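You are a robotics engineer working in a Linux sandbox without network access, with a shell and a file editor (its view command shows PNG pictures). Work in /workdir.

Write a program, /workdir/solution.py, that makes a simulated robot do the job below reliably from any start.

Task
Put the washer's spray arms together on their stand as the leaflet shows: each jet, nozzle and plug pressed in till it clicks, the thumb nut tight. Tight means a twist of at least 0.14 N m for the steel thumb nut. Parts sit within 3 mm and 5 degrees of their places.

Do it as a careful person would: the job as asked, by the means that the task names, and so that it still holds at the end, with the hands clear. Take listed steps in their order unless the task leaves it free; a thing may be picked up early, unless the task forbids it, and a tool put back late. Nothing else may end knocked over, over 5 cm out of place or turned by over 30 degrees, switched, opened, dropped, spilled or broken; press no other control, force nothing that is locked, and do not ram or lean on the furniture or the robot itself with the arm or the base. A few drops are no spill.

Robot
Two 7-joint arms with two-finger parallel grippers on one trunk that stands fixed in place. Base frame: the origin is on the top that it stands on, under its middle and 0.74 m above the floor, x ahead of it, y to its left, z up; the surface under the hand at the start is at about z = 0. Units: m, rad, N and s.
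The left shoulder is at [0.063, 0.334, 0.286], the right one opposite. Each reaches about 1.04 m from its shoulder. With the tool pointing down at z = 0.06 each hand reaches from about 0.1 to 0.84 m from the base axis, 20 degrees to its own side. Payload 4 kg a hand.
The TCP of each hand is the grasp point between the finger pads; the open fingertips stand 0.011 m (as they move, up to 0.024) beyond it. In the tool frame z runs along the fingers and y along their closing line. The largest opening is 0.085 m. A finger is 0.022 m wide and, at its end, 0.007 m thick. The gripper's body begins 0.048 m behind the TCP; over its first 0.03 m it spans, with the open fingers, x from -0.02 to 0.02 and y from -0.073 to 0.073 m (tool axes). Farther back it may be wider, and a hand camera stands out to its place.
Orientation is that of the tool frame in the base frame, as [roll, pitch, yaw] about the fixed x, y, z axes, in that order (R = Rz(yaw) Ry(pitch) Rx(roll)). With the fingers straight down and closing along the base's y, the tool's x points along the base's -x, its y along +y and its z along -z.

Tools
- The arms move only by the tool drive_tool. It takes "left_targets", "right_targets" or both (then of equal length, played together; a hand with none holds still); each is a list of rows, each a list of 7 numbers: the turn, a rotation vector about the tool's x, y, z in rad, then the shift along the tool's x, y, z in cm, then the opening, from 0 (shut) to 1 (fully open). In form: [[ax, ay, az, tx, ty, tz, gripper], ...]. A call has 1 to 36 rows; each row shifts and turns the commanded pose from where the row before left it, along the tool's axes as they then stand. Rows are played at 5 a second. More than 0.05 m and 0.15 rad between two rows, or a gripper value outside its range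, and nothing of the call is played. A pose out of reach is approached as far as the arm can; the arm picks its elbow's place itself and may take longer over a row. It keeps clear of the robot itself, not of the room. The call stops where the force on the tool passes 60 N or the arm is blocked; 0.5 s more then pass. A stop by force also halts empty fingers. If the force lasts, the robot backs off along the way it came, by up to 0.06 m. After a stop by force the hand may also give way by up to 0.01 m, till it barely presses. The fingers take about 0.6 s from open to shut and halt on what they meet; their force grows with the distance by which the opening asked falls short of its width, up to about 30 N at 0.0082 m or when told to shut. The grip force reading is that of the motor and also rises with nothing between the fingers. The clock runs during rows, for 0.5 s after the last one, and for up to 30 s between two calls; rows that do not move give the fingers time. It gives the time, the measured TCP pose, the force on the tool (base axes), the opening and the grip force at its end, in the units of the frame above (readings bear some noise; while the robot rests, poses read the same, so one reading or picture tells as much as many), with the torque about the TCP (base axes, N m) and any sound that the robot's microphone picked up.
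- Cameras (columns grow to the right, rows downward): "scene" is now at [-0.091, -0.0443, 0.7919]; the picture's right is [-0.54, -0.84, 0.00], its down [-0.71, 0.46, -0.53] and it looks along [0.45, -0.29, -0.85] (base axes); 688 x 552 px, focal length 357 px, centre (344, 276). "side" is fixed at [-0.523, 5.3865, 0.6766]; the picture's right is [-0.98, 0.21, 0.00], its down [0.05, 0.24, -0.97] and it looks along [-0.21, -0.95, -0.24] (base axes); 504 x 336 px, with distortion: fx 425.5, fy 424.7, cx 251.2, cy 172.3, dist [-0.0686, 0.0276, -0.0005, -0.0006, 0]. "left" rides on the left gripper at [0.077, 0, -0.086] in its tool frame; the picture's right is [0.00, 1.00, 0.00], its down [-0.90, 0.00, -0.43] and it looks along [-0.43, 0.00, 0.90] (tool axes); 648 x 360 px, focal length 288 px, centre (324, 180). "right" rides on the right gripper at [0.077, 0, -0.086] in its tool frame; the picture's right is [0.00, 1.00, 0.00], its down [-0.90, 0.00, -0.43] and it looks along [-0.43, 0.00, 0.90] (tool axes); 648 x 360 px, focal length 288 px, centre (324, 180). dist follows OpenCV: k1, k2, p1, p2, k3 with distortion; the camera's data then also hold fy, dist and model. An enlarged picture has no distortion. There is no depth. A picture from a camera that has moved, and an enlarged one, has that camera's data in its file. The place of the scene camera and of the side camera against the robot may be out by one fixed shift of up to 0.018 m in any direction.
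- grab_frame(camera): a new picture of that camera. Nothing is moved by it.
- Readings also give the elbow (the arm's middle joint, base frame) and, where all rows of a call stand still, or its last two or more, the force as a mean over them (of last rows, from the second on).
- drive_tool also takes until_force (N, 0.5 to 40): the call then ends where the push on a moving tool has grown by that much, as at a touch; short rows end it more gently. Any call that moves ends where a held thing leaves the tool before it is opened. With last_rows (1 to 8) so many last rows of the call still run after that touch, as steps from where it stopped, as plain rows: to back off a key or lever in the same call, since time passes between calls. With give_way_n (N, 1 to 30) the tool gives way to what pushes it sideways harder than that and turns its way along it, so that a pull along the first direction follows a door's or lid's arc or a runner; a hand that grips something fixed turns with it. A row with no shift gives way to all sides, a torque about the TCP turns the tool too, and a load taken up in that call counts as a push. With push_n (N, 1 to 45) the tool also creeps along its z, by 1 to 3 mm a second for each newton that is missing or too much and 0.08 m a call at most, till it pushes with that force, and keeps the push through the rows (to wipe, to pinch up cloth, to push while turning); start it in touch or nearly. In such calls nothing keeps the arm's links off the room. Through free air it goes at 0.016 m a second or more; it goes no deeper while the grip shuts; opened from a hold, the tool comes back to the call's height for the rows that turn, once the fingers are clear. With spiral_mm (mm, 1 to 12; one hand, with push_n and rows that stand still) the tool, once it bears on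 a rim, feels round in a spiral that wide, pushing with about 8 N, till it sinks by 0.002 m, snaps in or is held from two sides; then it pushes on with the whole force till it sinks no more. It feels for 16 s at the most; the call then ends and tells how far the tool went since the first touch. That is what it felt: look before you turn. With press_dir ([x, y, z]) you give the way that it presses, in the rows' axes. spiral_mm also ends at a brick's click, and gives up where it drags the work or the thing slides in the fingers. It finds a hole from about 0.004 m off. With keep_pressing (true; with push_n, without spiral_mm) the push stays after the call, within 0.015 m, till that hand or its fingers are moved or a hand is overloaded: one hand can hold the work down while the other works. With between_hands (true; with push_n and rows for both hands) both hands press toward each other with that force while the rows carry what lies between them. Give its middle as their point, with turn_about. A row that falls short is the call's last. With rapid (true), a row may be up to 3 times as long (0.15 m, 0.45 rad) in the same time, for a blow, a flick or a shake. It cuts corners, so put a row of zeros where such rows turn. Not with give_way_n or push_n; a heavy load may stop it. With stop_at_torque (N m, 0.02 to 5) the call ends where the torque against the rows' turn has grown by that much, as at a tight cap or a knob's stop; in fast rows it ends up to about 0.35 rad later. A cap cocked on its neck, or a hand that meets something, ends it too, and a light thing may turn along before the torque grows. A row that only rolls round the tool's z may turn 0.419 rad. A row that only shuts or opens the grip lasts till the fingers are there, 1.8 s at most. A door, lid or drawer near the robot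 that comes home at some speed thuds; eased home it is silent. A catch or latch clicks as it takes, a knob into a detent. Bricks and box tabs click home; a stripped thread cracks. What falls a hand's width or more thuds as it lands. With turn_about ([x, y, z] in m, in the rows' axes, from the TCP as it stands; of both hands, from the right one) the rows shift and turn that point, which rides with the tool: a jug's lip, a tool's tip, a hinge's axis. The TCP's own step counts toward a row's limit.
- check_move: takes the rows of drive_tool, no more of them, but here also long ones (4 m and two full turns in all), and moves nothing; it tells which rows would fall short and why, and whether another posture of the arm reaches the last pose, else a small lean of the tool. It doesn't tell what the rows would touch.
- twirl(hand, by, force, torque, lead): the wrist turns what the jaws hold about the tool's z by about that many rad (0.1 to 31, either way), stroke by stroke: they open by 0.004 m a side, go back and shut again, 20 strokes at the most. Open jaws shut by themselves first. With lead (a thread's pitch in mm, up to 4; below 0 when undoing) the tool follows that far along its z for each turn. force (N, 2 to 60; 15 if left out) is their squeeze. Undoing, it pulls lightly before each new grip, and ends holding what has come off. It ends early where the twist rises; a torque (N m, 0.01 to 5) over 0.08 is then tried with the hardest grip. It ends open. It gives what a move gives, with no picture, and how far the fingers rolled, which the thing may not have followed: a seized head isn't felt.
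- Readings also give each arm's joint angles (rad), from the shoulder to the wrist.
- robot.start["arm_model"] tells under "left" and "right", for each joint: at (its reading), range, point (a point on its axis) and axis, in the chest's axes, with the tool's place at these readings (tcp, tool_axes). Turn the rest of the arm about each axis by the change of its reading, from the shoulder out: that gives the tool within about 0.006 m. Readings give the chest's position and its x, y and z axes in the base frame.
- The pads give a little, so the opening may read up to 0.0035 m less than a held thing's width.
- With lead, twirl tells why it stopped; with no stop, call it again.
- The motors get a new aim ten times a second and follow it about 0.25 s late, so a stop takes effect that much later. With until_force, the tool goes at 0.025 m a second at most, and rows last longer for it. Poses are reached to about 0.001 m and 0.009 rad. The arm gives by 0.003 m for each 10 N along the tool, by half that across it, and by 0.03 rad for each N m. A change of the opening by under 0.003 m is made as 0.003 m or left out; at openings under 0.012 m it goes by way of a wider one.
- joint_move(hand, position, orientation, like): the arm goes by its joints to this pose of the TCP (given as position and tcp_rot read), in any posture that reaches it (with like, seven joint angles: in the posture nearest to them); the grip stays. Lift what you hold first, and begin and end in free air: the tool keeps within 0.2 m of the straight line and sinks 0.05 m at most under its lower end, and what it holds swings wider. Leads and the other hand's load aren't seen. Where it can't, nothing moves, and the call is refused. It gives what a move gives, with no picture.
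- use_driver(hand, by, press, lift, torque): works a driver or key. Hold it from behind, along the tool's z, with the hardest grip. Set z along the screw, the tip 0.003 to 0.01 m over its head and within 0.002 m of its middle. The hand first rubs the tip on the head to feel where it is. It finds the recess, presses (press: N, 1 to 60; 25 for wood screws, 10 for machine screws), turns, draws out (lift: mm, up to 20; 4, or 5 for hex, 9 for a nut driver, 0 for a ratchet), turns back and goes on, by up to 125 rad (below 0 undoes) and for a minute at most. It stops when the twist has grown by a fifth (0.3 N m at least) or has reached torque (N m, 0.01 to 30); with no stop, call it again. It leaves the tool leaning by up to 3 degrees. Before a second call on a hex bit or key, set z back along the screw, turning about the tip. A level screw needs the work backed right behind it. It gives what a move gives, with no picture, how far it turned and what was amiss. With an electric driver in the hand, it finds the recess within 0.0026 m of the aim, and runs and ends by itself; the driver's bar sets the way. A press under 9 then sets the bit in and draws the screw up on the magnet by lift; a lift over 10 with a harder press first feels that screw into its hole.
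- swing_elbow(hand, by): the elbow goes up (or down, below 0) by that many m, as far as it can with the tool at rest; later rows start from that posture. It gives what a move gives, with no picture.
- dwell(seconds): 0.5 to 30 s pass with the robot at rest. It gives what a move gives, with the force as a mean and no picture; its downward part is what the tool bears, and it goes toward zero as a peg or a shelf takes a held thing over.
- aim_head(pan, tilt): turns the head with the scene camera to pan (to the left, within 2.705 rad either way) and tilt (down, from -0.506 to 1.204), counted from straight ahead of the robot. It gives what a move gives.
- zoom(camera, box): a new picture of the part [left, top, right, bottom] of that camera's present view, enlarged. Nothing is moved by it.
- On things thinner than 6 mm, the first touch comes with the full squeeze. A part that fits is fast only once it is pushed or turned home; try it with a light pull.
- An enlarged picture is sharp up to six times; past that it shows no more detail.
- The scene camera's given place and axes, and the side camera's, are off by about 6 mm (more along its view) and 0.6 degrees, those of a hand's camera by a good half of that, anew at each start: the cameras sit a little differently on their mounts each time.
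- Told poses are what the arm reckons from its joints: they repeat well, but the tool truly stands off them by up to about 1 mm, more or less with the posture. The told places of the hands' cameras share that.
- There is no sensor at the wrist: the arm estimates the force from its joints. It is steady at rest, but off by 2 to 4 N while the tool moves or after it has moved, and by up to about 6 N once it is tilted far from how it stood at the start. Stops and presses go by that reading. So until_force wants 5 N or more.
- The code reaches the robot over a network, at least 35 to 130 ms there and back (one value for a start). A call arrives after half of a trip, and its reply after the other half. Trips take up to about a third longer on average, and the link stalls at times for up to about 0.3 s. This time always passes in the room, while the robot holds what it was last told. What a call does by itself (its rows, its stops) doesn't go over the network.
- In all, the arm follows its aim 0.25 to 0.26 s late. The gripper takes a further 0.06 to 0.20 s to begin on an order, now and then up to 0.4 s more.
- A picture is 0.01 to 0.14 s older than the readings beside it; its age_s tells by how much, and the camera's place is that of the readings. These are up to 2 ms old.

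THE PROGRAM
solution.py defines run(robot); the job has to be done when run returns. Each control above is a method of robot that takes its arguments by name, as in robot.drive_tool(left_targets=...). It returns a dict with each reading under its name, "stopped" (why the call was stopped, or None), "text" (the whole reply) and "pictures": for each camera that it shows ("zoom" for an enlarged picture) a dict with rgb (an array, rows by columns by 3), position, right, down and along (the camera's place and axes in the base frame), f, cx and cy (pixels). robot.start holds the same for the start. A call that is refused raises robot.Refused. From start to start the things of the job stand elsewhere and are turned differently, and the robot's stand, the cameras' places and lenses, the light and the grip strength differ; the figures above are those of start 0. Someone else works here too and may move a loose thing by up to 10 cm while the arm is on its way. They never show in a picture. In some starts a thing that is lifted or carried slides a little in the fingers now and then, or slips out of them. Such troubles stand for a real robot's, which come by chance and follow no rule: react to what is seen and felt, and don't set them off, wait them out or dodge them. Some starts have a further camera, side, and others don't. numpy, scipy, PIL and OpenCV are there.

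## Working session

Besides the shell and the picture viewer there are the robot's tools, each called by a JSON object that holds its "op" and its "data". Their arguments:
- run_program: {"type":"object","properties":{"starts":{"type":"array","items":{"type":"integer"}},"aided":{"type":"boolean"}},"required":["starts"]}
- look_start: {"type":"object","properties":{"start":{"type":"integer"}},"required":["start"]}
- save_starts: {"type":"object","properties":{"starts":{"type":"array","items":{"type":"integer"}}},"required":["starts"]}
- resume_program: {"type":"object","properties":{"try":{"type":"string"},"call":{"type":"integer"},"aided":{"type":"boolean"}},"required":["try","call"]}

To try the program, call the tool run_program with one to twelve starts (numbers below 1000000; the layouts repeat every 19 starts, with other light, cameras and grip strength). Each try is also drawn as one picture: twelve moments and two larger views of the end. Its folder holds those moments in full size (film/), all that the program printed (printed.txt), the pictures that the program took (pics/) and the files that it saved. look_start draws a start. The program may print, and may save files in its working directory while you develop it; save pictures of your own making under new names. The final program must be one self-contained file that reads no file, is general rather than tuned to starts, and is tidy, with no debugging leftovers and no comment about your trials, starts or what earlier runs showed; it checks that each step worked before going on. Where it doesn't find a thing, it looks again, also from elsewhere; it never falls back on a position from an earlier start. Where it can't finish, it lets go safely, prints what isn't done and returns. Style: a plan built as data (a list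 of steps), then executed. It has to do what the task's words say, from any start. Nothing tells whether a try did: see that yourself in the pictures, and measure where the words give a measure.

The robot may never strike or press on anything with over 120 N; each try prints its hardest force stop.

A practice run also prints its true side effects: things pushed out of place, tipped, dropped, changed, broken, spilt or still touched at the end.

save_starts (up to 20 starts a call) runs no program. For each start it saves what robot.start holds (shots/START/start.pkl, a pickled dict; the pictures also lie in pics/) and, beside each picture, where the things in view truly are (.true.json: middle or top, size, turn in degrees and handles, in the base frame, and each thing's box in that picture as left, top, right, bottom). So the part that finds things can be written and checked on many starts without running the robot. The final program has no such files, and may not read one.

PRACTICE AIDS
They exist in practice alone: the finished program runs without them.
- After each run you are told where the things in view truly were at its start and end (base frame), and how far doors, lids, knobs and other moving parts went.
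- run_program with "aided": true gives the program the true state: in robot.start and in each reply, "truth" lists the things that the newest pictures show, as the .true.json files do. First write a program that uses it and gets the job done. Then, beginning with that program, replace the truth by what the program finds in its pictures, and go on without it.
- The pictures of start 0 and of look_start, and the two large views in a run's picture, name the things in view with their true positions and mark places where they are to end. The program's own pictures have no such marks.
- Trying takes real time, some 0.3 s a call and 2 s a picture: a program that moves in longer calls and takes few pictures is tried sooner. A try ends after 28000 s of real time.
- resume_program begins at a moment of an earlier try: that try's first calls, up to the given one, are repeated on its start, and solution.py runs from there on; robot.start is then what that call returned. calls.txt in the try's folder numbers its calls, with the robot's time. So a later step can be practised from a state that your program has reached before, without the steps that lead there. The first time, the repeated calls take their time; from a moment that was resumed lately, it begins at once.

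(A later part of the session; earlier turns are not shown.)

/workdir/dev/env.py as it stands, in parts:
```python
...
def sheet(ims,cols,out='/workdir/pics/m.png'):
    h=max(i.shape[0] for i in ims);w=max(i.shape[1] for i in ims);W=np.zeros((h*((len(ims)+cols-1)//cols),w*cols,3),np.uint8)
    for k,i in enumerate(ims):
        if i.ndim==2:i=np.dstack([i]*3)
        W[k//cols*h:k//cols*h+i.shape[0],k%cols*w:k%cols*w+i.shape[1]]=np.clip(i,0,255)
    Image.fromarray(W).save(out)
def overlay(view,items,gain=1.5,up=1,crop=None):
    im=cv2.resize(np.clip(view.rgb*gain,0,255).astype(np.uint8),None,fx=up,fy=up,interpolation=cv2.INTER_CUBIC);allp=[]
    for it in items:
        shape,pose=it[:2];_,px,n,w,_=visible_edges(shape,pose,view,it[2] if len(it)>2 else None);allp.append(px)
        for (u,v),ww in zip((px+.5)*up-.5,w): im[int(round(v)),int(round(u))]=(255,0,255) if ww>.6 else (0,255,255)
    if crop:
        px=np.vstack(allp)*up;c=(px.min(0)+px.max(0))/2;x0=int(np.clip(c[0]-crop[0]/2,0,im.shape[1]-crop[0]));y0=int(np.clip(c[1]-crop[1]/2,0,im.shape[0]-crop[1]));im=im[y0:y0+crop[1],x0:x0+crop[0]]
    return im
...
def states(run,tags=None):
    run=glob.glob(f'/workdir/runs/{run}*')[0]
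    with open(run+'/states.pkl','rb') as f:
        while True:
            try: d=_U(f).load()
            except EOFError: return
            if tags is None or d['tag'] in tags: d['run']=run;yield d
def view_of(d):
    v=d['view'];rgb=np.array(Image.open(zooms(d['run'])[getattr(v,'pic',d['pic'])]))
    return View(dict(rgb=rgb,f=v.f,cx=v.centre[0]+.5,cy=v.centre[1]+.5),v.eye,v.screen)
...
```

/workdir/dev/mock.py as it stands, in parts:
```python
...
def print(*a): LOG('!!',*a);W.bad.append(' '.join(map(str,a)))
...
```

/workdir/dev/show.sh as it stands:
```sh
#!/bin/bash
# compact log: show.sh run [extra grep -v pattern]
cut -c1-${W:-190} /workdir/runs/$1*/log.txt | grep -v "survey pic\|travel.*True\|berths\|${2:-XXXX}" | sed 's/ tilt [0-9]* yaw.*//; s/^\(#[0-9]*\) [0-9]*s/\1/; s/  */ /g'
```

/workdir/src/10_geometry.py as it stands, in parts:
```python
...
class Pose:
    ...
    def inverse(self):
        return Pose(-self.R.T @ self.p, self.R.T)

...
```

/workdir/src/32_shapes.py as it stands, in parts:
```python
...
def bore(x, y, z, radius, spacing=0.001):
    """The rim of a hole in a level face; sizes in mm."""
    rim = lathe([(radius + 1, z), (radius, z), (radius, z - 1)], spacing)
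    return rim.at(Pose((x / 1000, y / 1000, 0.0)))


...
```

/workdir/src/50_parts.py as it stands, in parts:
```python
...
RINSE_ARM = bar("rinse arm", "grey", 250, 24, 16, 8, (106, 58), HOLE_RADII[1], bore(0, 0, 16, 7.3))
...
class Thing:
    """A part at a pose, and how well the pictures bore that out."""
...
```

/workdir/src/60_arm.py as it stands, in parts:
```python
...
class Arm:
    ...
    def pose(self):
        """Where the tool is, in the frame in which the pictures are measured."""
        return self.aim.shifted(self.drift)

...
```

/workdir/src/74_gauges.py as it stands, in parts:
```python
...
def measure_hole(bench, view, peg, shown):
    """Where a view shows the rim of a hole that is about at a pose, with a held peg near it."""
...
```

View /workdir/pics/m.png

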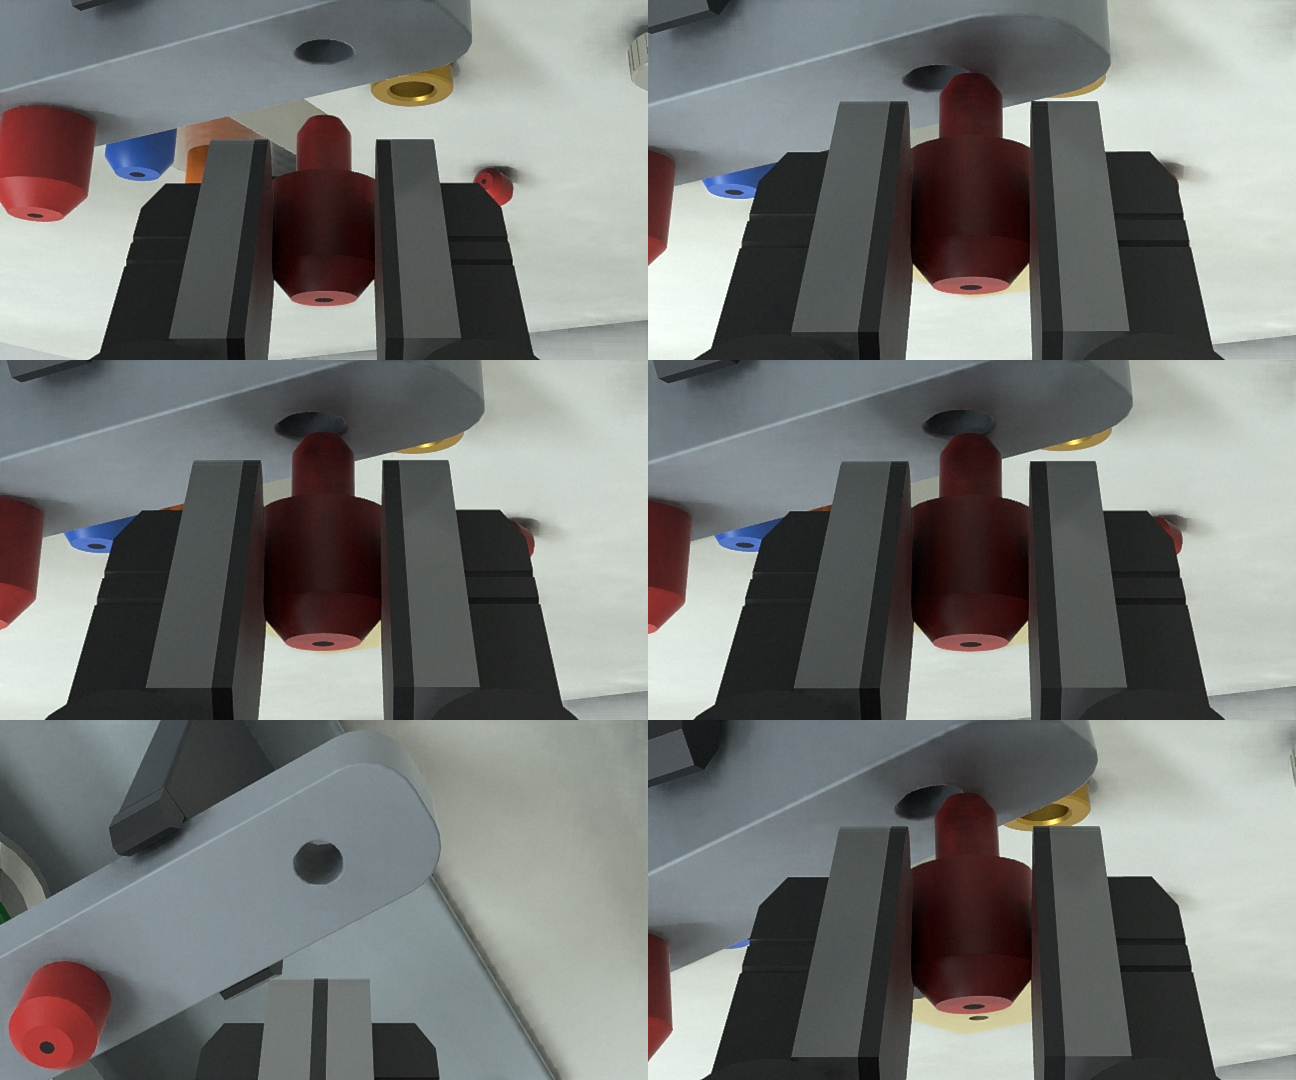

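```bash
cd /workdir && cat src/34_fit.py src/20_view.py && cat src/32_shapes.py
```

```text
# ---------------------------------------------------------------- fitting shapes to pictures

Fit = namedtuple("Fit", "pose support seen state")


def freedom(shift, rotation=(0.0, 0.0, 0.0), axes=np.eye(3)):
    """How far a pose may be off along and about three axes, as the columns of a matrix of twists."""
    twists = np.zeros((6, 6))
    twists[:3, :3], twists[3:, 3:] = axes * shift, axes * rotation
    return twists


def twisted(pose, twist):
    return Pose(pose.p + twist[:3], turn(twist[3:]) @ pose.R)


def visible_edges(shape, pose, view, screen):
    """The edge points in a view: their places, pixels, normals in the picture and weights; and the share in view."""
    points, tangents, weights = shape.edges(pose.into(view.eye.p))
    points = pose.out(points)
    pixels = view.pixels(points)
    runs = view.pixels(points + 0.0005 * tangents @ pose.R.T) - pixels
    keep = view.holds(pixels, 3.0) & (view.eye.into(points)[:, 2] > 0.02)
    for solids in (view.screen, screen):
        if solids is not None and keep.any():
            keep[keep] = ~solids.hide(view.eye.p, points[keep] + 0.001 * unit(view.eye.p - points[keep]))
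    lengths = np.linalg.norm(runs, axis=1) * np.maximum(view.eye.into(points)[:, 2], 0.02) / view.f / 0.0005
    weights = weights * np.minimum(lengths, 1.0)
    normals = unit(runs[keep])[:, ::-1] * (1.0, -1.0)
    return points[keep], pixels[keep], normals, weights[keep], weights[keep].sum() / (weights.sum() + 1e-9)


def edge_candidates(view, pixels, normals, reach):
    """Offsets along each normal at which the colour changes sharply, and how much each counts (0 to 1)."""
    offsets = np.arange(-reach - 2.0, reach + 3.0)
    middles = pixels[:, None] + offsets[:, None] * normals[:, None]
    along = normals[:, None, ::-1] * (1.0, -1.0)
    profiles = sum(view.sample(view.smooth, middles + k * along) for k in (-1.5, 0.0, 1.5)) / 3
    slopes = np.linalg.norm(profiles[:, 2:] - profiles[:, :-2], axis=2) / 2
    before, here, after = slopes[:, :-2], slopes[:, 1:-1], slopes[:, 2:]
    is_peak = (here >= before) & (here > after)
    places = offsets[2:-2] + 0.5 * (before - after) / np.minimum(before - 2 * here + after, -1e-6) * is_peak
    strengths = here ** 4 / (here ** 4 + view.faint ** 4) * is_peak
    return places, strengths * np.sqrt(here / (ndimage.maximum_filter1d(here, 9, axis=1) + 1e-6))


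def fit(sights, pose, twists, screen=None, start=None, reaches=(8, 4, 3, 2)):
    """The pose near `pose` in which the shapes lie best on their views' edges; `sights` pairs shapes and views.
    Also tells the share of the edges that were found, the share that was in view and how much of each twist it took."""
    now = start or pose
    state = np.linalg.lstsq(twists, np.concatenate([now.p - pose.p, turn_of(now.R @ pose.R.T)]), rcond=None)[0]
    for reach in reaches:
        rows, seen = [], 0.0
        for shape, view in sights:
            points, pixels, normals, weights, share = visible_edges(shape, now, view, screen)
            seen = max(seen, share)
            if len(points) < 4:
                continue
            motions = twists[:3].T[:, None] + np.cross(twists[3:].T[:, None], points - now.p)
            slopes = np.einsum("kni,ni->nk", view.pixels(points + 0.01 * motions) - pixels, normals) / 0.01
            noise = math.hypot(0.4, 0.00006 / view.pixel_size(points.mean(0)))
            rows.append((slopes, *edge_candidates(view, pixels, normals, reach), weights,
                         np.full(len(points), noise), np.full(len(points), 1 / (1 + weights.sum() / 60))))
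        if not rows:
            return Fit(now, 0.0, 0.0, state)
        slopes, places, strengths, weights, noise, thinning = (np.concatenate(column) for column in zip(*rows))
        step, every = np.zeros(len(state)), np.arange(len(slopes))
        for width in np.geomspace(0.6 * reach, 0.3 * reach, 4):
            misses = places - (slopes @ step)[:, None]
            merits = strengths * np.exp(-0.5 * (misses / np.maximum(width, 1.5 * noise)[:, None]) ** 2)
            best = merits.argmax(1)
            trust = merits[every, best] * weights * thinning / noise ** 2
            knowledge = slopes.T @ (slopes * trust[:, None]) + np.eye(len(state))
            step = np.linalg.solve(knowledge, slopes.T @ (trust * places[every, best]) - state)
        state += step
        now = twisted(pose, twists @ state)
    support = float(merits[every, best] @ weights / weights.sum())
    return Fit(now, support, seen, state)


def lattice(reach, step, axes=np.eye(3)):
    """Shifts on a grid that reaches so far along each of three axes."""
    ticks_along = [step * np.arange(-math.floor(r / step + 0.5), math.floor(r / step + 0.5) + 1) for r in reach]
    return np.stack(np.meshgrid(*ticks_along), -1).reshape(-1, 3) @ axes.T


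def scan(shape, poses, views, reach, step, screen=None, axes=np.eye(3), count=1):
    """The few of the poses, each shifted over a grid, whose edges agree best with the views', best first."""
    shifts, found = lattice(reach, step, axes), []
    for pose in poses:
        scores, total = np.zeros(len(shifts)), 1e-9
        for view in views:
            points, _, normals, weights, _ = visible_edges(shape, pose, view, screen)
            if len(points) < 4:
                continue
            stride = math.ceil(len(points) / 200)
            points, normals, weights = points[::stride], normals[::stride], stride * weights[::stride]
            field, scale = view.edge_field(step / view.pixel_size(points.mean(0)))
            pixels = (view.pixels(points + shifts[:, None]) + 0.5) * scale - 0.5
            doubled = np.column_stack([normals[:, 0] ** 2 - normals[:, 1] ** 2, 2 * normals[:, 0] * normals[:, 1]])
            scores += np.einsum("kni,ni->k", view.sample(field, pixels, cv2.BORDER_CONSTANT), doubled * weights[:, None])
            total += weights.sum()
        for _ in range(count):
            best = scores.argmax()
            found.append((scores[best] / total, pose.shifted(shifts[best])))
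            scores[np.linalg.norm(shifts - shifts[best], axis=1) < 2.5 * step] = -1e9
    return [pose for _, pose in sorted(found, key=lambda entry: -entry[0])[:count]]


def best_fit(shape, starts, views, twists, screen=None, reaches=(6, 4, 3, 2), prior=None, size_doubt=0.007):
    """The best supported of the fits from several starts; each is its own prior unless one is given.
    How large a shape looks tells little of its distance, so a shift along the line of sight is fitted and left out."""
    sights, fits = [(shape, view) for view in views], []
    for start in starts:
        blur = np.concatenate([size_doubt * (start.p - views[0].eye.p), np.zeros(3)])
        result = fit(sights, prior or start, np.column_stack([twists, blur]), screen, start, reaches)
        fits.append(result._replace(pose=result.pose.shifted(-blur[:3] * result.state[-1])))
    return max(fits, key=lambda result: result.support * math.sqrt(min(result.seen, 0.5))
               * math.exp(-0.02 * result.state @ result.state if prior else 0.0))
# ---------------------------------------------------------------- pictures

CAMERA_MOUNT = Pose((0.077, 0.0, -0.086), np.column_stack(
    [(0.0, 1.0, 0.0), unit((-0.903, 0.0, -0.43)), unit((-0.43, 0.0, 0.903))]))


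def told_pose(picture):
    """A picture's camera frame as the robot tells it: x right, y down, z along the view."""
    u, _, vt = np.linalg.svd(np.column_stack([picture["right"], picture["down"], picture["along"]]))
    return Pose(picture["position"], u @ vt)


class View:
    """A picture, the camera that took it, and the solids that screen a part of the room from it."""

    def __init__(self, picture, eye, screen=None):
        self.rgb = np.asarray(picture["rgb"])[..., :3].astype(np.float32)
        self.height, self.width = self.rgb.shape[:2]
        self.f = float(picture["f"])
        self.centre = np.array([picture["cx"], picture["cy"]], float) - 0.5
        self.eye, self.screen = eye, screen
        self.smooth = cv2.GaussianBlur(self.rgb, (0, 0), 0.8)
        self.log = np.log(self.smooth + 6.0)
        grain = np.median(np.linalg.norm(self.smooth[::3, 2:] - self.smooth[::3, :-2], axis=2)) / 2
        self.faint = max(2.0, 2.2 * float(grain))
        self.fields = {}

    def pixels(self, points):
        local = self.eye.into(points)
        return self.centre + self.f * local[..., :2] / np.maximum(local[..., 2:], 1e-3)

    def rays(self, pixels):
        flat = (np.asarray(pixels, float) - self.centre) / self.f
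        return np.concatenate([flat, np.ones_like(flat[..., :1])], -1) @ self.eye.R.T

    def on_plane(self, pixels, z):
        rays = self.rays(pixels)
        return self.eye.p + rays * (z - self.eye.p[2]) / np.minimum(rays[..., 2:], -1e-3)

    def holds(self, pixels, border=1.0):
        u, v = pixels[..., 0], pixels[..., 1]
        return (u >= border) & (u <= self.width - 1 - border) & (v >= border) & (v <= self.height - 1 - border)

    def pixel_size(self, point):
        """The length in the room that one pixel spans at that point."""
        return float(self.eye.into(point)[2]) / self.f

    def sample(self, image, pixels, border=cv2.BORDER_REPLICATE):
        """The values of an image of this view at pixels given as rows by columns by 2."""
        pixels = np.clip(pixels, -1e4, 1e4).astype(np.float32)
        return cv2.remap(image, pixels[..., 0], pixels[..., 1], cv2.INTER_LINEAR, borderMode=border)

    def cover(self, solids):
        """The mask of the pixels in which any of the solids shows."""
        mask = np.zeros((self.height, self.width), np.uint8)
        frame = np.float32([(-1, -1), (self.width, -1), (self.width, self.height), (-1, self.height)])
        for solid in solids:
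            points = corners(solid)
            depths = self.eye.into(points)[:, 2] - 0.01
            ahead, behind = points[depths > 0], points[depths <= 0]
            if len(ahead):
                shares = depths[depths > 0, None] / (depths[depths > 0, None] - depths[depths <= 0])
                cuts = ahead[:, None] + shares[..., None] * (behind - ahead[:, None])
                outline = cv2.convexHull(self.pixels(np.vstack([ahead, cuts.reshape(-1, 3)])).astype(np.float32))
                area, outline = cv2.intersectConvexConvex(outline, frame)
                if area > 0:
                    cv2.fillConvexPoly(mask, np.round(outline).astype(np.int32), 1)
        return mask > 0

    def seen_from(self, frame, screen):
        """This view with its camera given in another frame."""
        view = copy.copy(self)
        view.eye, view.screen = frame.inverse() * self.eye, screen
        return view

    def edge_field(self, blur):
        """The edges' directions, as cosine and sine of the doubled angle, smeared over about `blur` pixels;
        and the scale of that image."""
        level = max(0, round(math.log2(max(blur, 1.0) / 2.0)))
        if level not in self.fields:
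            scale = 0.5 ** level
            small = cv2.resize(self.smooth, None, fx=scale, fy=scale, interpolation=cv2.INTER_AREA)
            gx, gy = (cv2.Sobel(small, cv2.CV_32F, dx, 1 - dx) / 8 for dx in (1, 0))
            xx, xy, yy = (gx * gx).sum(2), (gx * gy).sum(2), (gy * gy).sum(2)
            field = np.dstack([xx - yy, 2 * xy]) / (xx + yy + (2 * self.faint) ** 2)[..., None]
            self.fields[level] = cv2.GaussianBlur(field, (0, 0), 0.9), scale
        return self.fields[level]


class Chart:
    """A level grid of square cells; rows run along x, columns along y."""

    def __init__(self, low, high, cell):
        self.low, self.cell = np.array(low[:2], float), cell
        self.shape = tuple(np.maximum(np.ceil((np.array(high[:2]) - self.low) / cell), 1).astype(int))

    def points(self, z):
        return self.place(np.stack(np.indices(self.shape), -1), z)

    def cells(self, points):
        return np.clip(np.round((points[..., :2] - self.low) / self.cell).astype(int), 0, np.array(self.shape) - 1)

    def place(self, cells, z):
        xy = self.low + self.cell * np.asarray(cells, float)
        return np.concatenate([xy, np.full_like(xy[..., :1], z)], -1)


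def shades(log_rgb):
    """Brightness, red against blue, and green against both, of colours given as logarithms."""
    red, green, blue = np.moveaxis(log_rgb, -1, 0)
    return (red + green + blue) / 3, red - blue, green - (red + blue) / 2
# ---------------------------------------------------------------- shapes, as the edges that a camera sees


class Shape:
    """Creases (point, tangent and the normals of the two faces that meet there), cones round upright axes
    (x, y, r0, z0, r1, z1) and solids that stand in for the body where it hides things."""

    def __init__(self, creases=(), cones=(), solids=(), spacing=0.001):
        self.creases = np.array(creases, float).reshape(-1, 4, 3)
        self.cones, self.solids, self.spacing = list(cones), list(solids), spacing

    def __add__(self, other):
        return Shape(np.vstack([self.creases, other.creases]), self.cones + other.cones,
                     self.solids + other.solids, min(self.spacing, other.spacing))

    def at(self, frame):
        creases = self.creases @ frame.R.T
        creases[:, 0] += frame.p
        cones = [(*frame.out((x, y, 0.0))[:2], r0, z0 + frame.p[2], r1, z1 + frame.p[2])
                 for x, y, r0, z0, r1, z1 in self.cones]
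        return Shape(creases, cones, moved(self.solids, frame), self.spacing)

    def edges(self, eye):
        """Points, tangents and weights of the edges that show from `eye`."""
        points, tangents, first, second = self.creases.transpose(1, 0, 2)
        sight = unit(eye - points)
        facing = np.sort([np.sum(sight * first, 1), np.sum(sight * second, 1)], axis=0)
        weights = np.where(facing[0] < 0, 1.0, 0.7 * np.minimum(1 - np.sum(first * second, 1), 1.0))
        found = [np.column_stack([points, tangents, weights])[facing[1] > 0.02]]
        for x, y, r0, z0, r1, z1 in self.cones:
            level, length = math.hypot(eye[0] - x, eye[1] - y), math.hypot(r1 - r0, z1 - z0)
            cosine = (r0 + (r1 - r0) * (eye[2] - z0) / (z1 - z0)) / max(level, 1e-9)
            if abs(cosine) < 0.95:
                steps = ticks(length, self.spacing)[:, None]
                for side in (1, -1):
                    outward = heading(math.atan2(eye[1] - y, eye[0] - x) + side * math.acos(cosine))
                    a, b = (x, y, z0) + r0 * outward, (x, y, z1) + r1 * outward
                    found.append(np.hstack([a + steps * (b - a), np.tile([*unit(b - a), 1.0], (len(steps), 1))]))
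        found = np.vstack(found)
        if self.solids:
            lifted = found[:, :3] + 0.0005 * unit(eye - found[:, :3])
            found = found[~Solids(self.solids).hide(eye, lifted, -0.0003)]
        return found[:, :3], found[:, 3:6], found[:, 6]


def ticks(length, spacing):
    """The middles of equal pieces of a length, as shares of it."""
    count = max(1, round(length / spacing))
    return (np.arange(count) + 0.5) / count


def lathe(profile, spacing=0.001, solid=True):
    """A turned shape; the profile's (r, z) in mm run outward along the bottom, up, and inward along the top."""
    profile = np.array(profile, float) / 1000
    runs = unit(np.diff(profile, axis=0))
    creases, cones, solids = [], [], []
    for (r, z), before, after in zip(profile[1:-1], runs[:-1], runs[1:]):
        if before[0] * after[1] - before[1] * after[0] > 0.2:
            for angle in 2 * math.pi * ticks(2 * math.pi * r, min(spacing, r / 2.5)):
                outward = heading(angle)
                creases.append([r * outward + z * UP, heading(angle + math.pi / 2),
                                before[1] * outward - before[0] * UP, after[1] * outward - after[0] * UP])
    for (r0, z0), (r1, z1) in zip(profile, profile[1:]):
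        if z1 > z0:
            cones.append((0.0, 0.0, r0, z0, r1, z1))
            solids.append(drum(Pose(), min(r0, r1), z0, z1))
    return Shape(creases, cones, solids if solid else (), spacing)


def bore(x, y, z, radius, spacing=0.001):
    """The rim of a hole in a level face; sizes in mm."""
    rim = lathe([(radius + 1, z), (radius, z), (radius, z - 1)], spacing)
    return rim.at(Pose((x / 1000, y / 1000, 0.0)))


def line(a, b, spacing=0.001, first=UP, second=-UP):
    """A straight crease between two points in mm; without normals it shows from every side."""
    a, b = np.array(a, float) / 1000, np.array(b, float) / 1000
    steps = ticks(np.linalg.norm(b - a), spacing)
    return Shape([[a + step * (b - a), unit(b - a), first, second] for step in steps], spacing=spacing)


def prism(corners, bottom, top, spacing=0.003, chamfer=0.0):
    """The edges of an upright prism over corners in mm that run anticlockwise."""
    corners = np.array([(x, y, 0.0) for x, y in corners])
    runs = np.roll(corners, -1, axis=0) - corners
    outwards = unit(np.cross(runs, UP))
    shape = Shape(spacing=spacing)
    for corner, run, outward, before in zip(corners, runs, outwards, np.roll(outwards, 1, axis=0)):
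        faces = [(0.0, bottom, -UP, outward), (0.0, top, outward, UP)]
        if chamfer:
            low, high = unit(outward - UP), unit(outward + UP)
            faces = [(0.0, bottom + chamfer, low, outward), (0.0, top - chamfer, outward, high), (chamfer, top, high, UP)]
        for inset, z, first, second in faces:
            start = corner - inset * outward + z * UP
            shape += line(start, start + run, spacing, first, second)
        if np.cross(before, outward)[2] > 0.6:
            shape += line(corner + bottom * UP, corner + top * UP, spacing, before, outward)
    return shape


def rounded(length, width, radius, pieces=5):
    """The corners of a rectangle with rounded corners, anticlockwise."""
    return [(sx * (length / 2 - radius) + radius * math.cos(a), sy * (width / 2 - radius) + radius * math.sin(a))
            for quarter, (sx, sy) in enumerate(((1, 1), (-1, 1), (-1, -1), (1, -1)))
            for a in (quarter + np.linspace(0, 1, pieces + 1)) * math.pi / 2]
```

```bash
cd /workdir && cat > /tmp/v.py <<'E'
exec(open('/workdir/dev/env.py').read())
hold=None;ims=[]
for d in states('041_start17',('hold','seat')):
    if d['tag']=='hold': hold=d;continue
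    if d['pic'] in (93,94,95,96,105,106):
        v=view_of(d);b=d['bench'];seat=d['seat'];r=d['result'];arm=hold['arm']
        peg=Thing(seat.kind,arm.pose*hold['result'].pose)
        rim=measure_hole(b,v,peg,r.pose)
        print(d['pic'],'seat %.2f'%r.support,(r.pose.p-seat.pose.p)*1000,'rim %.2f seen %.2f'%(rim.support,rim.seen),(rim.pose.p-seat.pose.p)*1000,rim.state[-1])
        last=[t for t in b.fitted if t.kind is RINSE_ARM][0]
        ims.append(overlay(v,[(RINSE_ARM.shape,r.pose*seat.pose.inverse()*last.pose),(bore(0,0,0,3.7,.0002),rim.pose)],gain=1.3))
sheet(ims,2)
E
python3 /tmp/v.py
```

```text
93 seat 0.68 [ 0.742  2.023 -0.331] rim 0.93 seen 1.00 [ 0.753  1.938 -0.331] -0.937052382468385
94 seat 0.53 [0.111 0.178 0.018] rim 0.65 seen 0.83 [2.582 3.712 0.018] -1.0190726326568855
95 seat 0.55 [-0.149 -0.128  0.148] rim 0.70 seen 0.77 [2.478 3.975 0.148] 0.9628058115907394
96 seat 0.56 [-0.076 -0.276  0.375] rim 0.62 seen 0.48 [ 0.822 -0.894  0.375] -0.058254008154238424
105 seat 0.74 [ 0.516  2.019 -0.445] rim 0.93 seen 1.00 [ 0.52   1.954 -0.445] -0.9916633298744636
106 seat 0.35 [-1.106 -0.245  1.617] rim 0.59 seen 0.20 [-2.272  0.213  1.617] 0.011815909920897264
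```

View /workdir/pics/m.png

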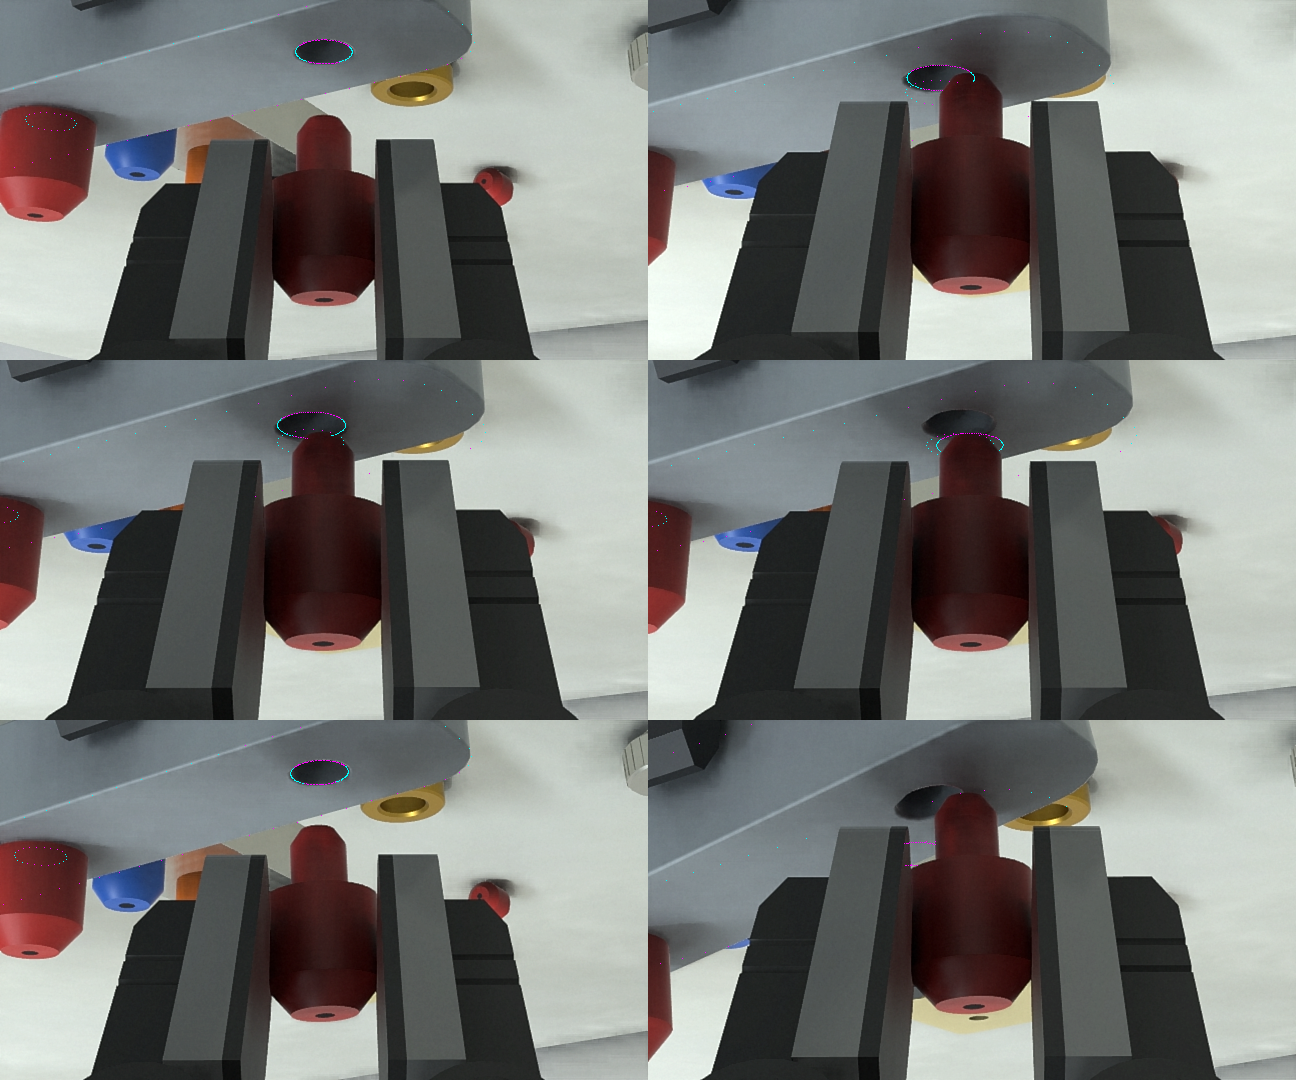

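View /workdir/runs/041_start3/leaflet.png

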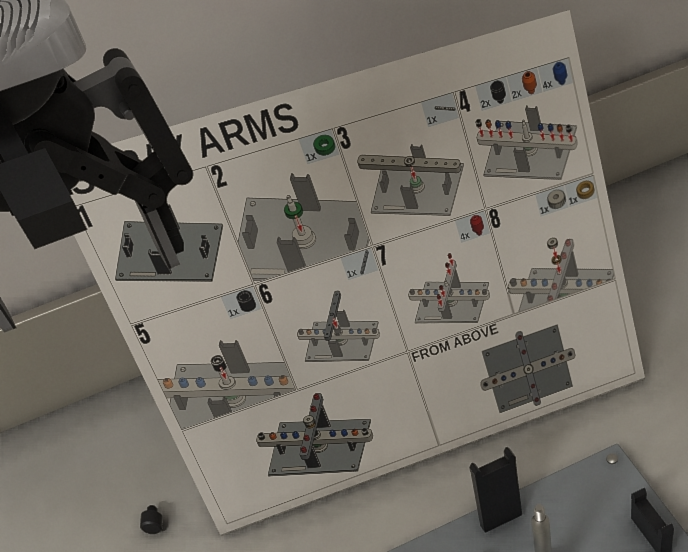

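```bash
cd /workdir && for s in 3 4 6 7 8 10 11 12 14; do echo "=== $s"; W=170 dev/show.sh 041_start$s/ "feel short\|check\|hold pic\|seat pic\|gripped\|laid down\|search" 2>/dev/null | head -0; cut -c1-200 runs/041_start$s/log.txt | sed -n '/STEP fit the red nozzle/,/STEP fit the brass/p' | grep "STEP\|bear\|sound\|stuck\|felt\|!!\|heard" | sed 's/^\(#[0-9]*\) [0-9]*s/\1/; s/  */ /g; s/real.*//; s/>> drive_tool {} //; s/fit the red nozzle: //; s/sound [-0-9.e]* /sound /' | awk '!/no way to lay|to be seen/' | head -${N:-48}; done > /tmp/noz.txt; wc /tmp/noz.txt; sed -n 1,140p /tmp/noz.txt
```

```text
  367  2742 15548 /tmp/noz.txt
=== 3
#721 STEP fit the red nozzle (58, 0, 96) 
#742 bear right 0.5:1 0.4:4 0.5:8
#743 sound [-3.4 1.8 2.7]
#755 bear right 0.7:0 1.3:0 1.8:0 2.5:1 3.1:4 3.6:6 4.7:8 5.1:9 6.2:11 8.2:9 8.2:13
#756 stuck True
#771 ['heard: snap']
#771 bear right 0.9:0 1.9:0 3.0:0 3.2:1 3.3:4 3.5:5 4.9:5(0.9,-0.9)
#771 felt 0.7
#772 STEP fit the red nozzle (-58, 0, 96) 
#816 bear right 1.0:2 1.9:2 1.8:7
#817 sound [2.6 1.9 2.4]
#826 bear right 1.2:0 2.1:3 2.6:5 3.9:6 4.4:8 5.5:9 6.2:12 6.9:16
#827 stuck True
#845 ['heard: snap']
#845 bear left 1.4:0 2.3:0 3.3:0 3.4:0 3.5:1 3.5:3 3.6:6 3.6:8 3.9:11 7.8:11
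#845 felt 0.4
#846 STEP fit the red nozzle (106, 0, 96) 
#896 bear right 0.4:0 0.5:2 1.8:1 2.8:2 4.5:3(0.8,0.7) 5.5:5(1.5,0.7) 5.6:8(1.5,0.7) 5.7:10(1.4,0.7) 5.8:14(1.3,0.8)
#897 stuck False
#898 !! the red nozzle does not go in
#929 bear right 1.0:1 1.4:3 1.7:4
#930 sound [3.1 2.3 1.7]
#933 bear right 0.6:2 1.7:4
#934 sound [-1.8 3.1 0.2]
#937 bear right 0.1:2 1.2:4(1.0,-0.2)
#938 sound [ 3. -2.9 1.6]
#947 bear right 0.5:0 1.1:0 1.9:2 2.8:4 3.8:6 4.1:8 4.7:11 6.6:12
#948 stuck True
#966 ['heard: snap']
#966 bear right 0.9:0 1.8:0 3.1:0 3.6:0 3.6:1 4.1:2 4.8:4 5.2:8(1.5,0.2) 5.4:10(3.1,0.5) 8.1:5(2.0,-0.0)
#966 felt -1.2
#967 STEP fit the red nozzle (-106, 0, 96) 
#1010 bear right 1.0:0 1.5:0 1.7:4
#1011 sound [-2.8 2.5 1.7]
#1020 bear right 0.9:1 1.6:1 2.1:2 3.1:5 3.5:6 4.6:8 5.4:9 5.9:12
#1021 stuck True
#1039 ['heard: snap']
#1039 bear left 0.5:1 1.7:1 2.9:0 2.9:2 3.0:4 3.5:6 3.6:9 3.8:11 4.3:14 8.5:11
#1039 felt -0.5
#1040 STEP fit the brass bush (0, 0, 96) 
=== 4
#707 STEP fit the red nozzle (58, 0, 96) 
#749 bear right 0.7:1 0.7:3 0.7:7
#750 sound [-3.2 -1.8 2.3]
#758 bear right 1.0:1 1.6:2 2.7:4 3.3:6 4.6:8 5.1:10 5.8:12
#759 stuck True
#776 ['heard: snap']
#776 bear right 0.8:0 0.8:0 2.3:0 3.0:1 3.1:2 3.1:6 3.3:10 3.8:11 7.2:7
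#776 felt 0.1
#777 STEP fit the red nozzle (-58, 0, 96) 
#817 bear right 0.9:0 1.6:1 1.6:3 1.6:8
#818 sound [2.5 2.5 3.2]
#827 bear right 1.1:0 1.8:0 2.7:2 3.5:5 4.1:6 5.3:8 6.1:10 6.5:12
#828 stuck True
#844 ['heard: snap']
#844 bear right 1.5:0 2.1:0 3.0:0 3.1:2 3.2:4 3.3:8(-1.0,0.8) 3.6:11(-1.2,0.8) 7.1:5(-1.4,0.2)
#844 felt 0.2
#845 STEP fit the red nozzle (106, 0, 96) 
#885 bear left 0.7:1 0.8:2 1.2:4
#886 sound [ 3.1 -3.4 2.2]
#897 bear left 0.6:0 1.5:1 1.9:1 2.4:3 3.2:5 3.6:8 5.1:9 5.8:11 6.4:12 7.0:14
#898 stuck True
#914 ['heard: snap']
#914 bear left -0.0:0 0.9:0 1.9:1 2.8:1 2.8:3 3.7:6 4.0:8 5.8:6(1.1,0.9)
#914 felt 0.4
#915 STEP fit the red nozzle (-106, 0, 96) 
#958 bear left 1.3:0 1.6:1 2.4:3 4.3:2 5.1:4(-1.3,0.4)
#959 sound [0.9 8.3 2.6]
#969 bear left 0.2:2 3.2:1 3.7:1 3.8:2 6.6:2 6.9:5 7.0:7 10.1:7(-1.1,0.1) 11.2:5(-3.0,0.0)
#970 stuck True
#971 ['heard: thud']
#977 !! the red nozzle does not show in its place
#980 !! the red nozzle does not show in its place
#986 !! the red nozzle does not show in its place
#1009 !! the fingers met something by the red nozzle
#1032 !! the fingers met something by the red nozzle
#1034 ['heard: thud']
#1114 !! the red nozzle could not be lined up
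#1134 !! the left arm was stopped: stopped (left hand): the held thing left the tool; the commanded pose is now the measured one
#1135 !! the red nozzle has slipped from the fingers
#1174 !! the red nozzle could not be lined up
#1193 !! the left arm was stopped: stopped in row 2 (left hand): the held thing left the tool; the commanded pose is now the measured one
#1194 !! the red nozzle has slipped from the fingers
#1253 !! the red nozzle could not be lined up
#1296 !! the red nozzle could not be lined up
#1299 !! the right arm was stopped: stopped (right hand): the held thing left the tool; the commanded pose is now the measured one
#1299 STEP take the hands away 
#1300 !! the red nozzle has slipped from the fingers
#1304 !! Not done: fit the red nozzle; fit the brass bush; fit the thumb nut
=== 6
#691 STEP fit the red nozzle (58, 0, 96) 
#703 !! the fingers did not close on the red nozzle
#727 !! the fingers did not close on the red nozzle
#761 bear left 1.1:0 1.1:1 1.2:2 1.2:5
#762 sound [-2.2 -3.6 4.4]
#775 bear left 0.1:0 1.2:0 1.7:0 2.5:1 2.8:2 3.0:2 3.7:4 3.9:6 5.4:8 5.8:10 6.1:11 6.4:13
#776 stuck True
#797 ['heard: snap']
#797 bear right 0.9:0 1.8:0 2.6:0 3.0:0 4.0:0 4.5:2 4.5:4 4.6:8 4.9:12(1.6,0.1) 8.5:7
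#797 felt -1.1
#798 STEP fit the red nozzle (-58, 0, 96) 
#808 !! the right arm was stopped: stopped in row 2 (right hand): the held thing left the tool; the commanded pose is now the measured one
#809 !! the red nozzle has slipped from the fingers
#846 bear right 0.6:0 0.6:2 0.6:7
#847 sound [ 3.5 -0.9 2.1]
#855 bear right 1.1:1 1.7:2 2.9:4 3.4:4 3.9:8 5.0:8 5.8:12
#856 stuck True
#872 ['heard: snap']
#872 bear right 1.1:0 2.2:0 3.1:0 3.6:3 3.6:5 3.9:7 4.1:11 6.8:6(-0.9,1.7)
#872 felt 0.1
#873 STEP fit the red nozzle (106, 0, 96) 
#915 bear right 0.5:1 0.7:2 1.9:5
#916 sound [-7.1 -0. 0.9]
#919 bear right 0.1:3 0.1:6
#920 sound [5.8 3.1 2.5]
#924 bear right 0.3:1 1.0:2 2.0:4
#925 sound [-3. -2.3 0.8]
#928 bear right 0.2:2 0.9:5
#929 sound [-1.8 -0.7 2. ]
#930 !! the red nozzle does not go in
#933 !! the right arm was stopped: stopped (right hand): the held thing left the tool; the commanded pose is now the measured one
#934 !! the red nozzle has slipped from the fingers
#937 !! the red nozzle does not show in its place
#940 !! the red nozzle does not show in its place
#949 !! the red nozzle does not show in its place
#988 bear right 0.8:0 0.8:3 1.8:3 3.4:4 4.8:4
#989 sound None None
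#990 !! the red nozzle does not go in
#1023 bear right 0.5:0 0.6:2 1.3:4
#1024 sound [-3.9 0.3 1.6]
#1028 bear right -0.0:2 0.4:3 0.7:8
#1029 sound [2.1 2.4 2.9]
#1038 bear right 0.4:1 0.9:2 2.2:4 2.9:6 5.3:4 6.3:8(0.9,0.6) 6.4:10(1.0,0.7) 6.4:13(0.9,0.8)
#1039 stuck False
#1040 !! the red nozzle does not go in
#1061 !! the right arm was stopped: stopped (right hand): the held thing left the tool; the commanded pose is now the measured one
#1062 !! the red nozzle has slipped from the fingers
#1107 bear right 1.1:0 1.4:2 1.8:6
=== 7
```

```bash
cd /workdir && sed -n '140,290p' /tmp/noz.txt | cut -c1-170
```

```text
=== 7
#759 STEP fit the red nozzle (58, 0, 96) 
#783 bear left 1.3:0 1.4:2 1.4:6
#784 sound [ 2.2 -3.7 3.1]
#793 bear left 1.2:0 2.1:1 2.6:2 3.5:3 4.1:5 4.6:8 5.6:9 6.6:12
#794 stuck False
#795 !! the red nozzle does not go in
#817 STEP take the hands away 
#825 !! Not done: fit the red nozzle; fit the red nozzle; fit the red nozzle; fit the red nozzle; fit the brass bush; fit the thumb nut
=== 8
#768 STEP fit the red nozzle (58, 0, 96) 
#789 bear left 1.0:1 1.8:2 1.8:5
#790 sound [ 3.2 -2.5 2.8]
#800 bear left 1.0:0 2.0:1 2.5:2 3.7:4 4.0:5 5.2:7 5.7:8 6.2:10 6.7:12
#801 stuck True
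#817 ['heard: snap']
#817 bear left 0.9:0 2.4:0 2.7:1 2.7:3 2.8:6(1.0,0.0) 2.9:9 3.1:12 6.5:8(-0.1,1.5)
#817 felt 1.0
#818 STEP fit the red nozzle (-58, 0, 96) 
#840 bear left 1.3:0 1.6:1 1.6:4
#841 sound [ 3.1 -2.1 1.5]
#849 bear left 0.9:1 1.5:2 2.6:4 3.2:5 4.0:7 4.7:9 4.9:14
#850 stuck True
#867 ['heard: snap']
#867 bear left 1.0:0(1.2,0.1) 2.0:0(1.1,-0.1) 2.3:2(1.3,-0.3) 2.5:5 3.0:5(1.4,1.3) 3.5:9(1.8,1.2) 4.2:11(1.2,2.1) 6.2:10(0.7,2.8) 8.0:9(1.0,1.6)
#867 felt 0.2
#868 STEP fit the red nozzle (106, 0, 96) 
#898 bear right 1.4:0 2.3:0 2.4:3 2.7:5
#899 sound [1.1 7.2 3.2]
#903 bear right 1.0:0 1.5:2 1.5:4
#904 sound [ 2.4 -5.4 2.8]
#915 bear right 0.6:0 1.8:1 2.3:2 2.8:2 4.1:4 5.4:4 6.5:8(1.1,-0.7) 7.7:9(1.0,-1.4) 8.4:9(1.6,-1.3) 8.9:12(2.1,-1.2)
#916 stuck False
#917 !! the red nozzle does not go in
#946 bear right 0.7:1 1.0:5
#947 sound [3.8 1.8 1.1]
#957 bear right 1.0:0 2.0:0 2.6:1 3.4:3 4.7:4 5.5:6 6.5:7 7.1:10 7.9:12
#958 stuck True
#978 ['heard: snap']
#978 bear right 0.6:1 2.1:1 3.0:1 3.0:1 3.8:2 4.1:6 4.1:8 4.3:10 6.7:8 8.0:11(3.0,0.6) 8.4:13(3.5,0.5) 12.2:9(3.5,0.0)
#978 felt -4.8
#979 STEP fit the red nozzle (-106, 0, 96) 
#1018 bear left 0.8:2 0.8:4
#1019 sound [0.2 3.6 1.4]
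#1029 bear left 0.6:1 1.6:2 2.2:4 3.5:6 4.9:6 5.3:9 7.4:10 7.6:10(-1.2,0.1) 7.6:15(-1.3,0.2)
#1030 stuck True
#1053 bear left 0.9:1 2.0:0 3.1:1 3.2:4 4.0:6(-1.5,-0.4) 4.9:6(-3.0,-0.1) 5.2:8(-4.4,-0.8) 5.7:10(-2.6,-0.1) 6.1:14(-2.3,-0.3) 8.4:12(-3.8,0.1) 8.7:16(-4.3,0.0) 8.8:18(-4
#1056 felt -13.8
#1057 !! the red nozzle is not home
#1060 !! the red nozzle does not show in its place
#1063 !! the red nozzle does not show in its place
#1075 !! the red nozzle does not show in its place
#1091 !! there is no way to take the red nozzle
#1091 STEP take the hands away 
#1093 !! Not done: fit the red nozzle; fit the brass bush; fit the thumb nut
=== 10
#748 STEP fit the red nozzle (58, 0, 96) 
#768 bear left 1.0:1 1.0:2 1.0:6
#769 sound [ 2.6 -3.1 2.7]
#778 bear left 0.5:1 1.4:2 2.3:3 2.9:6 3.3:8 4.7:8 5.1:10 5.6:13
#779 stuck True
#795 ['heard: snap']
#795 bear left 0.8:0 2.0:1 2.3:2 2.3:5 2.4:7 2.4:11 2.6:13(1.0,0.2) 6.7:10
#795 felt 0.8
#796 STEP fit the red nozzle (-58, 0, 96) 
#817 bear left 1.1:0 1.2:3 1.1:6
#818 sound [-0.2 3.1 1.9]
#826 bear left 0.7:2 1.1:3 2.3:4 2.8:7 3.9:8 4.7:10 5.1:12
#827 stuck True
#846 ['heard: snap']
#846 bear left 1.1:0 2.2:0 3.3:0 4.3:0 4.3:0 4.9:2 5.0:5 5.0:8 5.1:11 5.7:12 9.4:9
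#846 felt -0.3
#847 STEP fit the red nozzle (106, 0, 96) 
#888 bear left 1.2:0 1.2:3 1.3:6
#889 sound [ 2.9 -2.9 2.9]
#899 bear left 0.5:0 1.2:1 1.7:2 3.2:5 3.5:6 4.6:7 5.1:9 5.5:11 6.3:14
#900 stuck True
#917 ['heard: snap']
#917 bear left 1.1:0 1.9:0 2.6:1 2.6:2 3.0:4 3.2:6 3.3:8 3.5:11 7.6:8(1.7,1.7) 10.8:9(4.0,1.2)
#917 felt -3.6
#918 STEP fit the red nozzle (-106, 0, 96) 
#963 bear left 0.9:0 1.2:2 1.8:4
#964 sound [0.7 2.8 1.8]
#973 bear left 0.9:1 1.3:2 2.3:3 3.6:4 4.1:6 5.4:7 5.9:9 6.8:12
#974 stuck False
#975 !! the red nozzle does not go in
#1002 bear left 1.5:0 1.6:2 1.9:5
#1003 sound [-3.3 2.4 2. ]
#1013 bear left 1.0:0 1.4:1 1.4:2 2.8:4 3.8:6 4.4:8 5.4:9 6.0:11 6.7:13
#1014 stuck True
#1031 ['heard: snap']
#1031 bear left 1.2:0 2.0:0 2.0:0 3.1:0 3.6:3 3.9:6 3.9:8 4.1:10 7.8:8
#1031 felt -0.9
#1032 STEP fit the brass bush (0, 0, 96) 
=== 11
#701 STEP fit the red nozzle (58, 0, 96) 
#724 bear right 0.4:1 0.5:2 0.4:6
#725 sound [-3.4 0.8 3. ]
#734 bear right 1.2:0 1.9:1 2.4:2 3.3:3 4.0:6 4.9:7 5.6:9 6.1:12
#735 stuck True
#752 ['heard: snap']
#752 bear right 0.9:0(1.0,0.2) 2.1:0 3.1:0 4.0:1 4.0:2 4.1:6(0.9,0.6) 4.2:9 4.3:10 8.0:6
#752 felt -0.2
#753 STEP fit the red nozzle (-58, 0, 96) 
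#779 bear left 1.3:1 1.3:3 1.3:7
#780 sound [ 2.5 -2.9 2.4]
#787 bear left 0.8:1 1.3:2 2.4:4 3.0:8 3.4:9 4.5:12
#788 stuck True
#805 ['heard: snap']
#805 bear left 1.1:0 2.2:0 3.4:0 4.1:0 4.1:2 4.3:5 4.4:7 5.1:10(0.4,1.1) 8.1:7(-0.5,1.8)
#805 felt 0.8
#806 STEP fit the red nozzle (106, 0, 96) 
#829 bear right 0.4:2 1.3:4
#830 sound [-2.6 -1.2 1.3]
#839 bear right 0.8:1 1.2:2 2.0:4 3.5:5 5.4:6 6.1:8 6.3:10(0.8,-0.6) 6.6:13(1.0,-0.7)
#840 stuck False
#841 !! the red nozzle does not go in
#874 bear right 0.8:0(1.0,0.1) 0.9:2 2.8:3 4.4:3 5.8:5(1.7,0.6) 5.8:8(1.8,0.6) 5.9:9(1.7,0.6) 6.0:12(1.6,0.6)
#875 stuck True
#882 !! the red nozzle does not show in its place
#885 !! the red nozzle does not show in its place
#891 !! the red nozzle does not show in its place
#913 bear right 0.8:0 1.2:1 1.3:2 2.0:5(1.1,0.0)
#914 sound [3.5 2.9 2.8]
#919 bear right 0.5:0 0.2:2 1.8:3 1.8:5
#920 sound [-0.5 0.8 4. ]
#924 bear right 0.4:1 0.4:2 1.6:4
#925 sound [-0.5 0.6 2. ]
#935 bear right 0.7:0 1.1:1 1.8:2 3.2:4 3.7:5 4.1:7 5.5:8 6.0:10 6.7:13
#936 stuck False
#937 !! the red nozzle does not go in
#966 bear right 1.4:0 2.3:1 2.3:2 2.8:6
#967 sound [3.2 3. 2.9]
#977 bear right 1.3:0 1.8:1 2.2:2 3.3:4 3.6:6 5.1:7 5.5:9 6.4:11 6.8:13
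#978 stuck True
#997 ['heard: snap']
#997 bear right 0.7:0 2.0:0 2.0:0 3.4:0 3.7:2 3.8:5 3.9:6 4.1:10 4.3:13 8.5:9 11.1:8(2.8,0.3)
#997 felt -4.2
#998 STEP fit the red nozzle (-106, 0, 96) 
#1068 bear left 1.3:1 2.1:0 2.4:2 3.7:3 5.5:5
#1069 sound None None
#1070 !! the red nozzle does not go in
#1092 STEP take the hands away 
=== 12
#731 STEP fit the red nozzle (58, 0, 96) 
#752 bear left 0.6:0 0.6:2 0.5:6
#753 sound [ 2.9 -3. 2.8]
#764 bear left 1.2:0 1.7:0 2.5:2(-1.0,0.5) 3.5:3(-1.0,0.2) 4.2:5(-1.0,0.4) 5.0:8 5.5:8(-1.0,0.5) 6.3:11(-1.2,0.1) 8.4:10(-1.2,0.3) 8.5:13(-1.2,0.3)
#765 stuck True
#779 ['heard: snap']
#779 bear left 0.8:0 2.2:0 3.2:2 3.2:3 3.3:6 4.2:7
```

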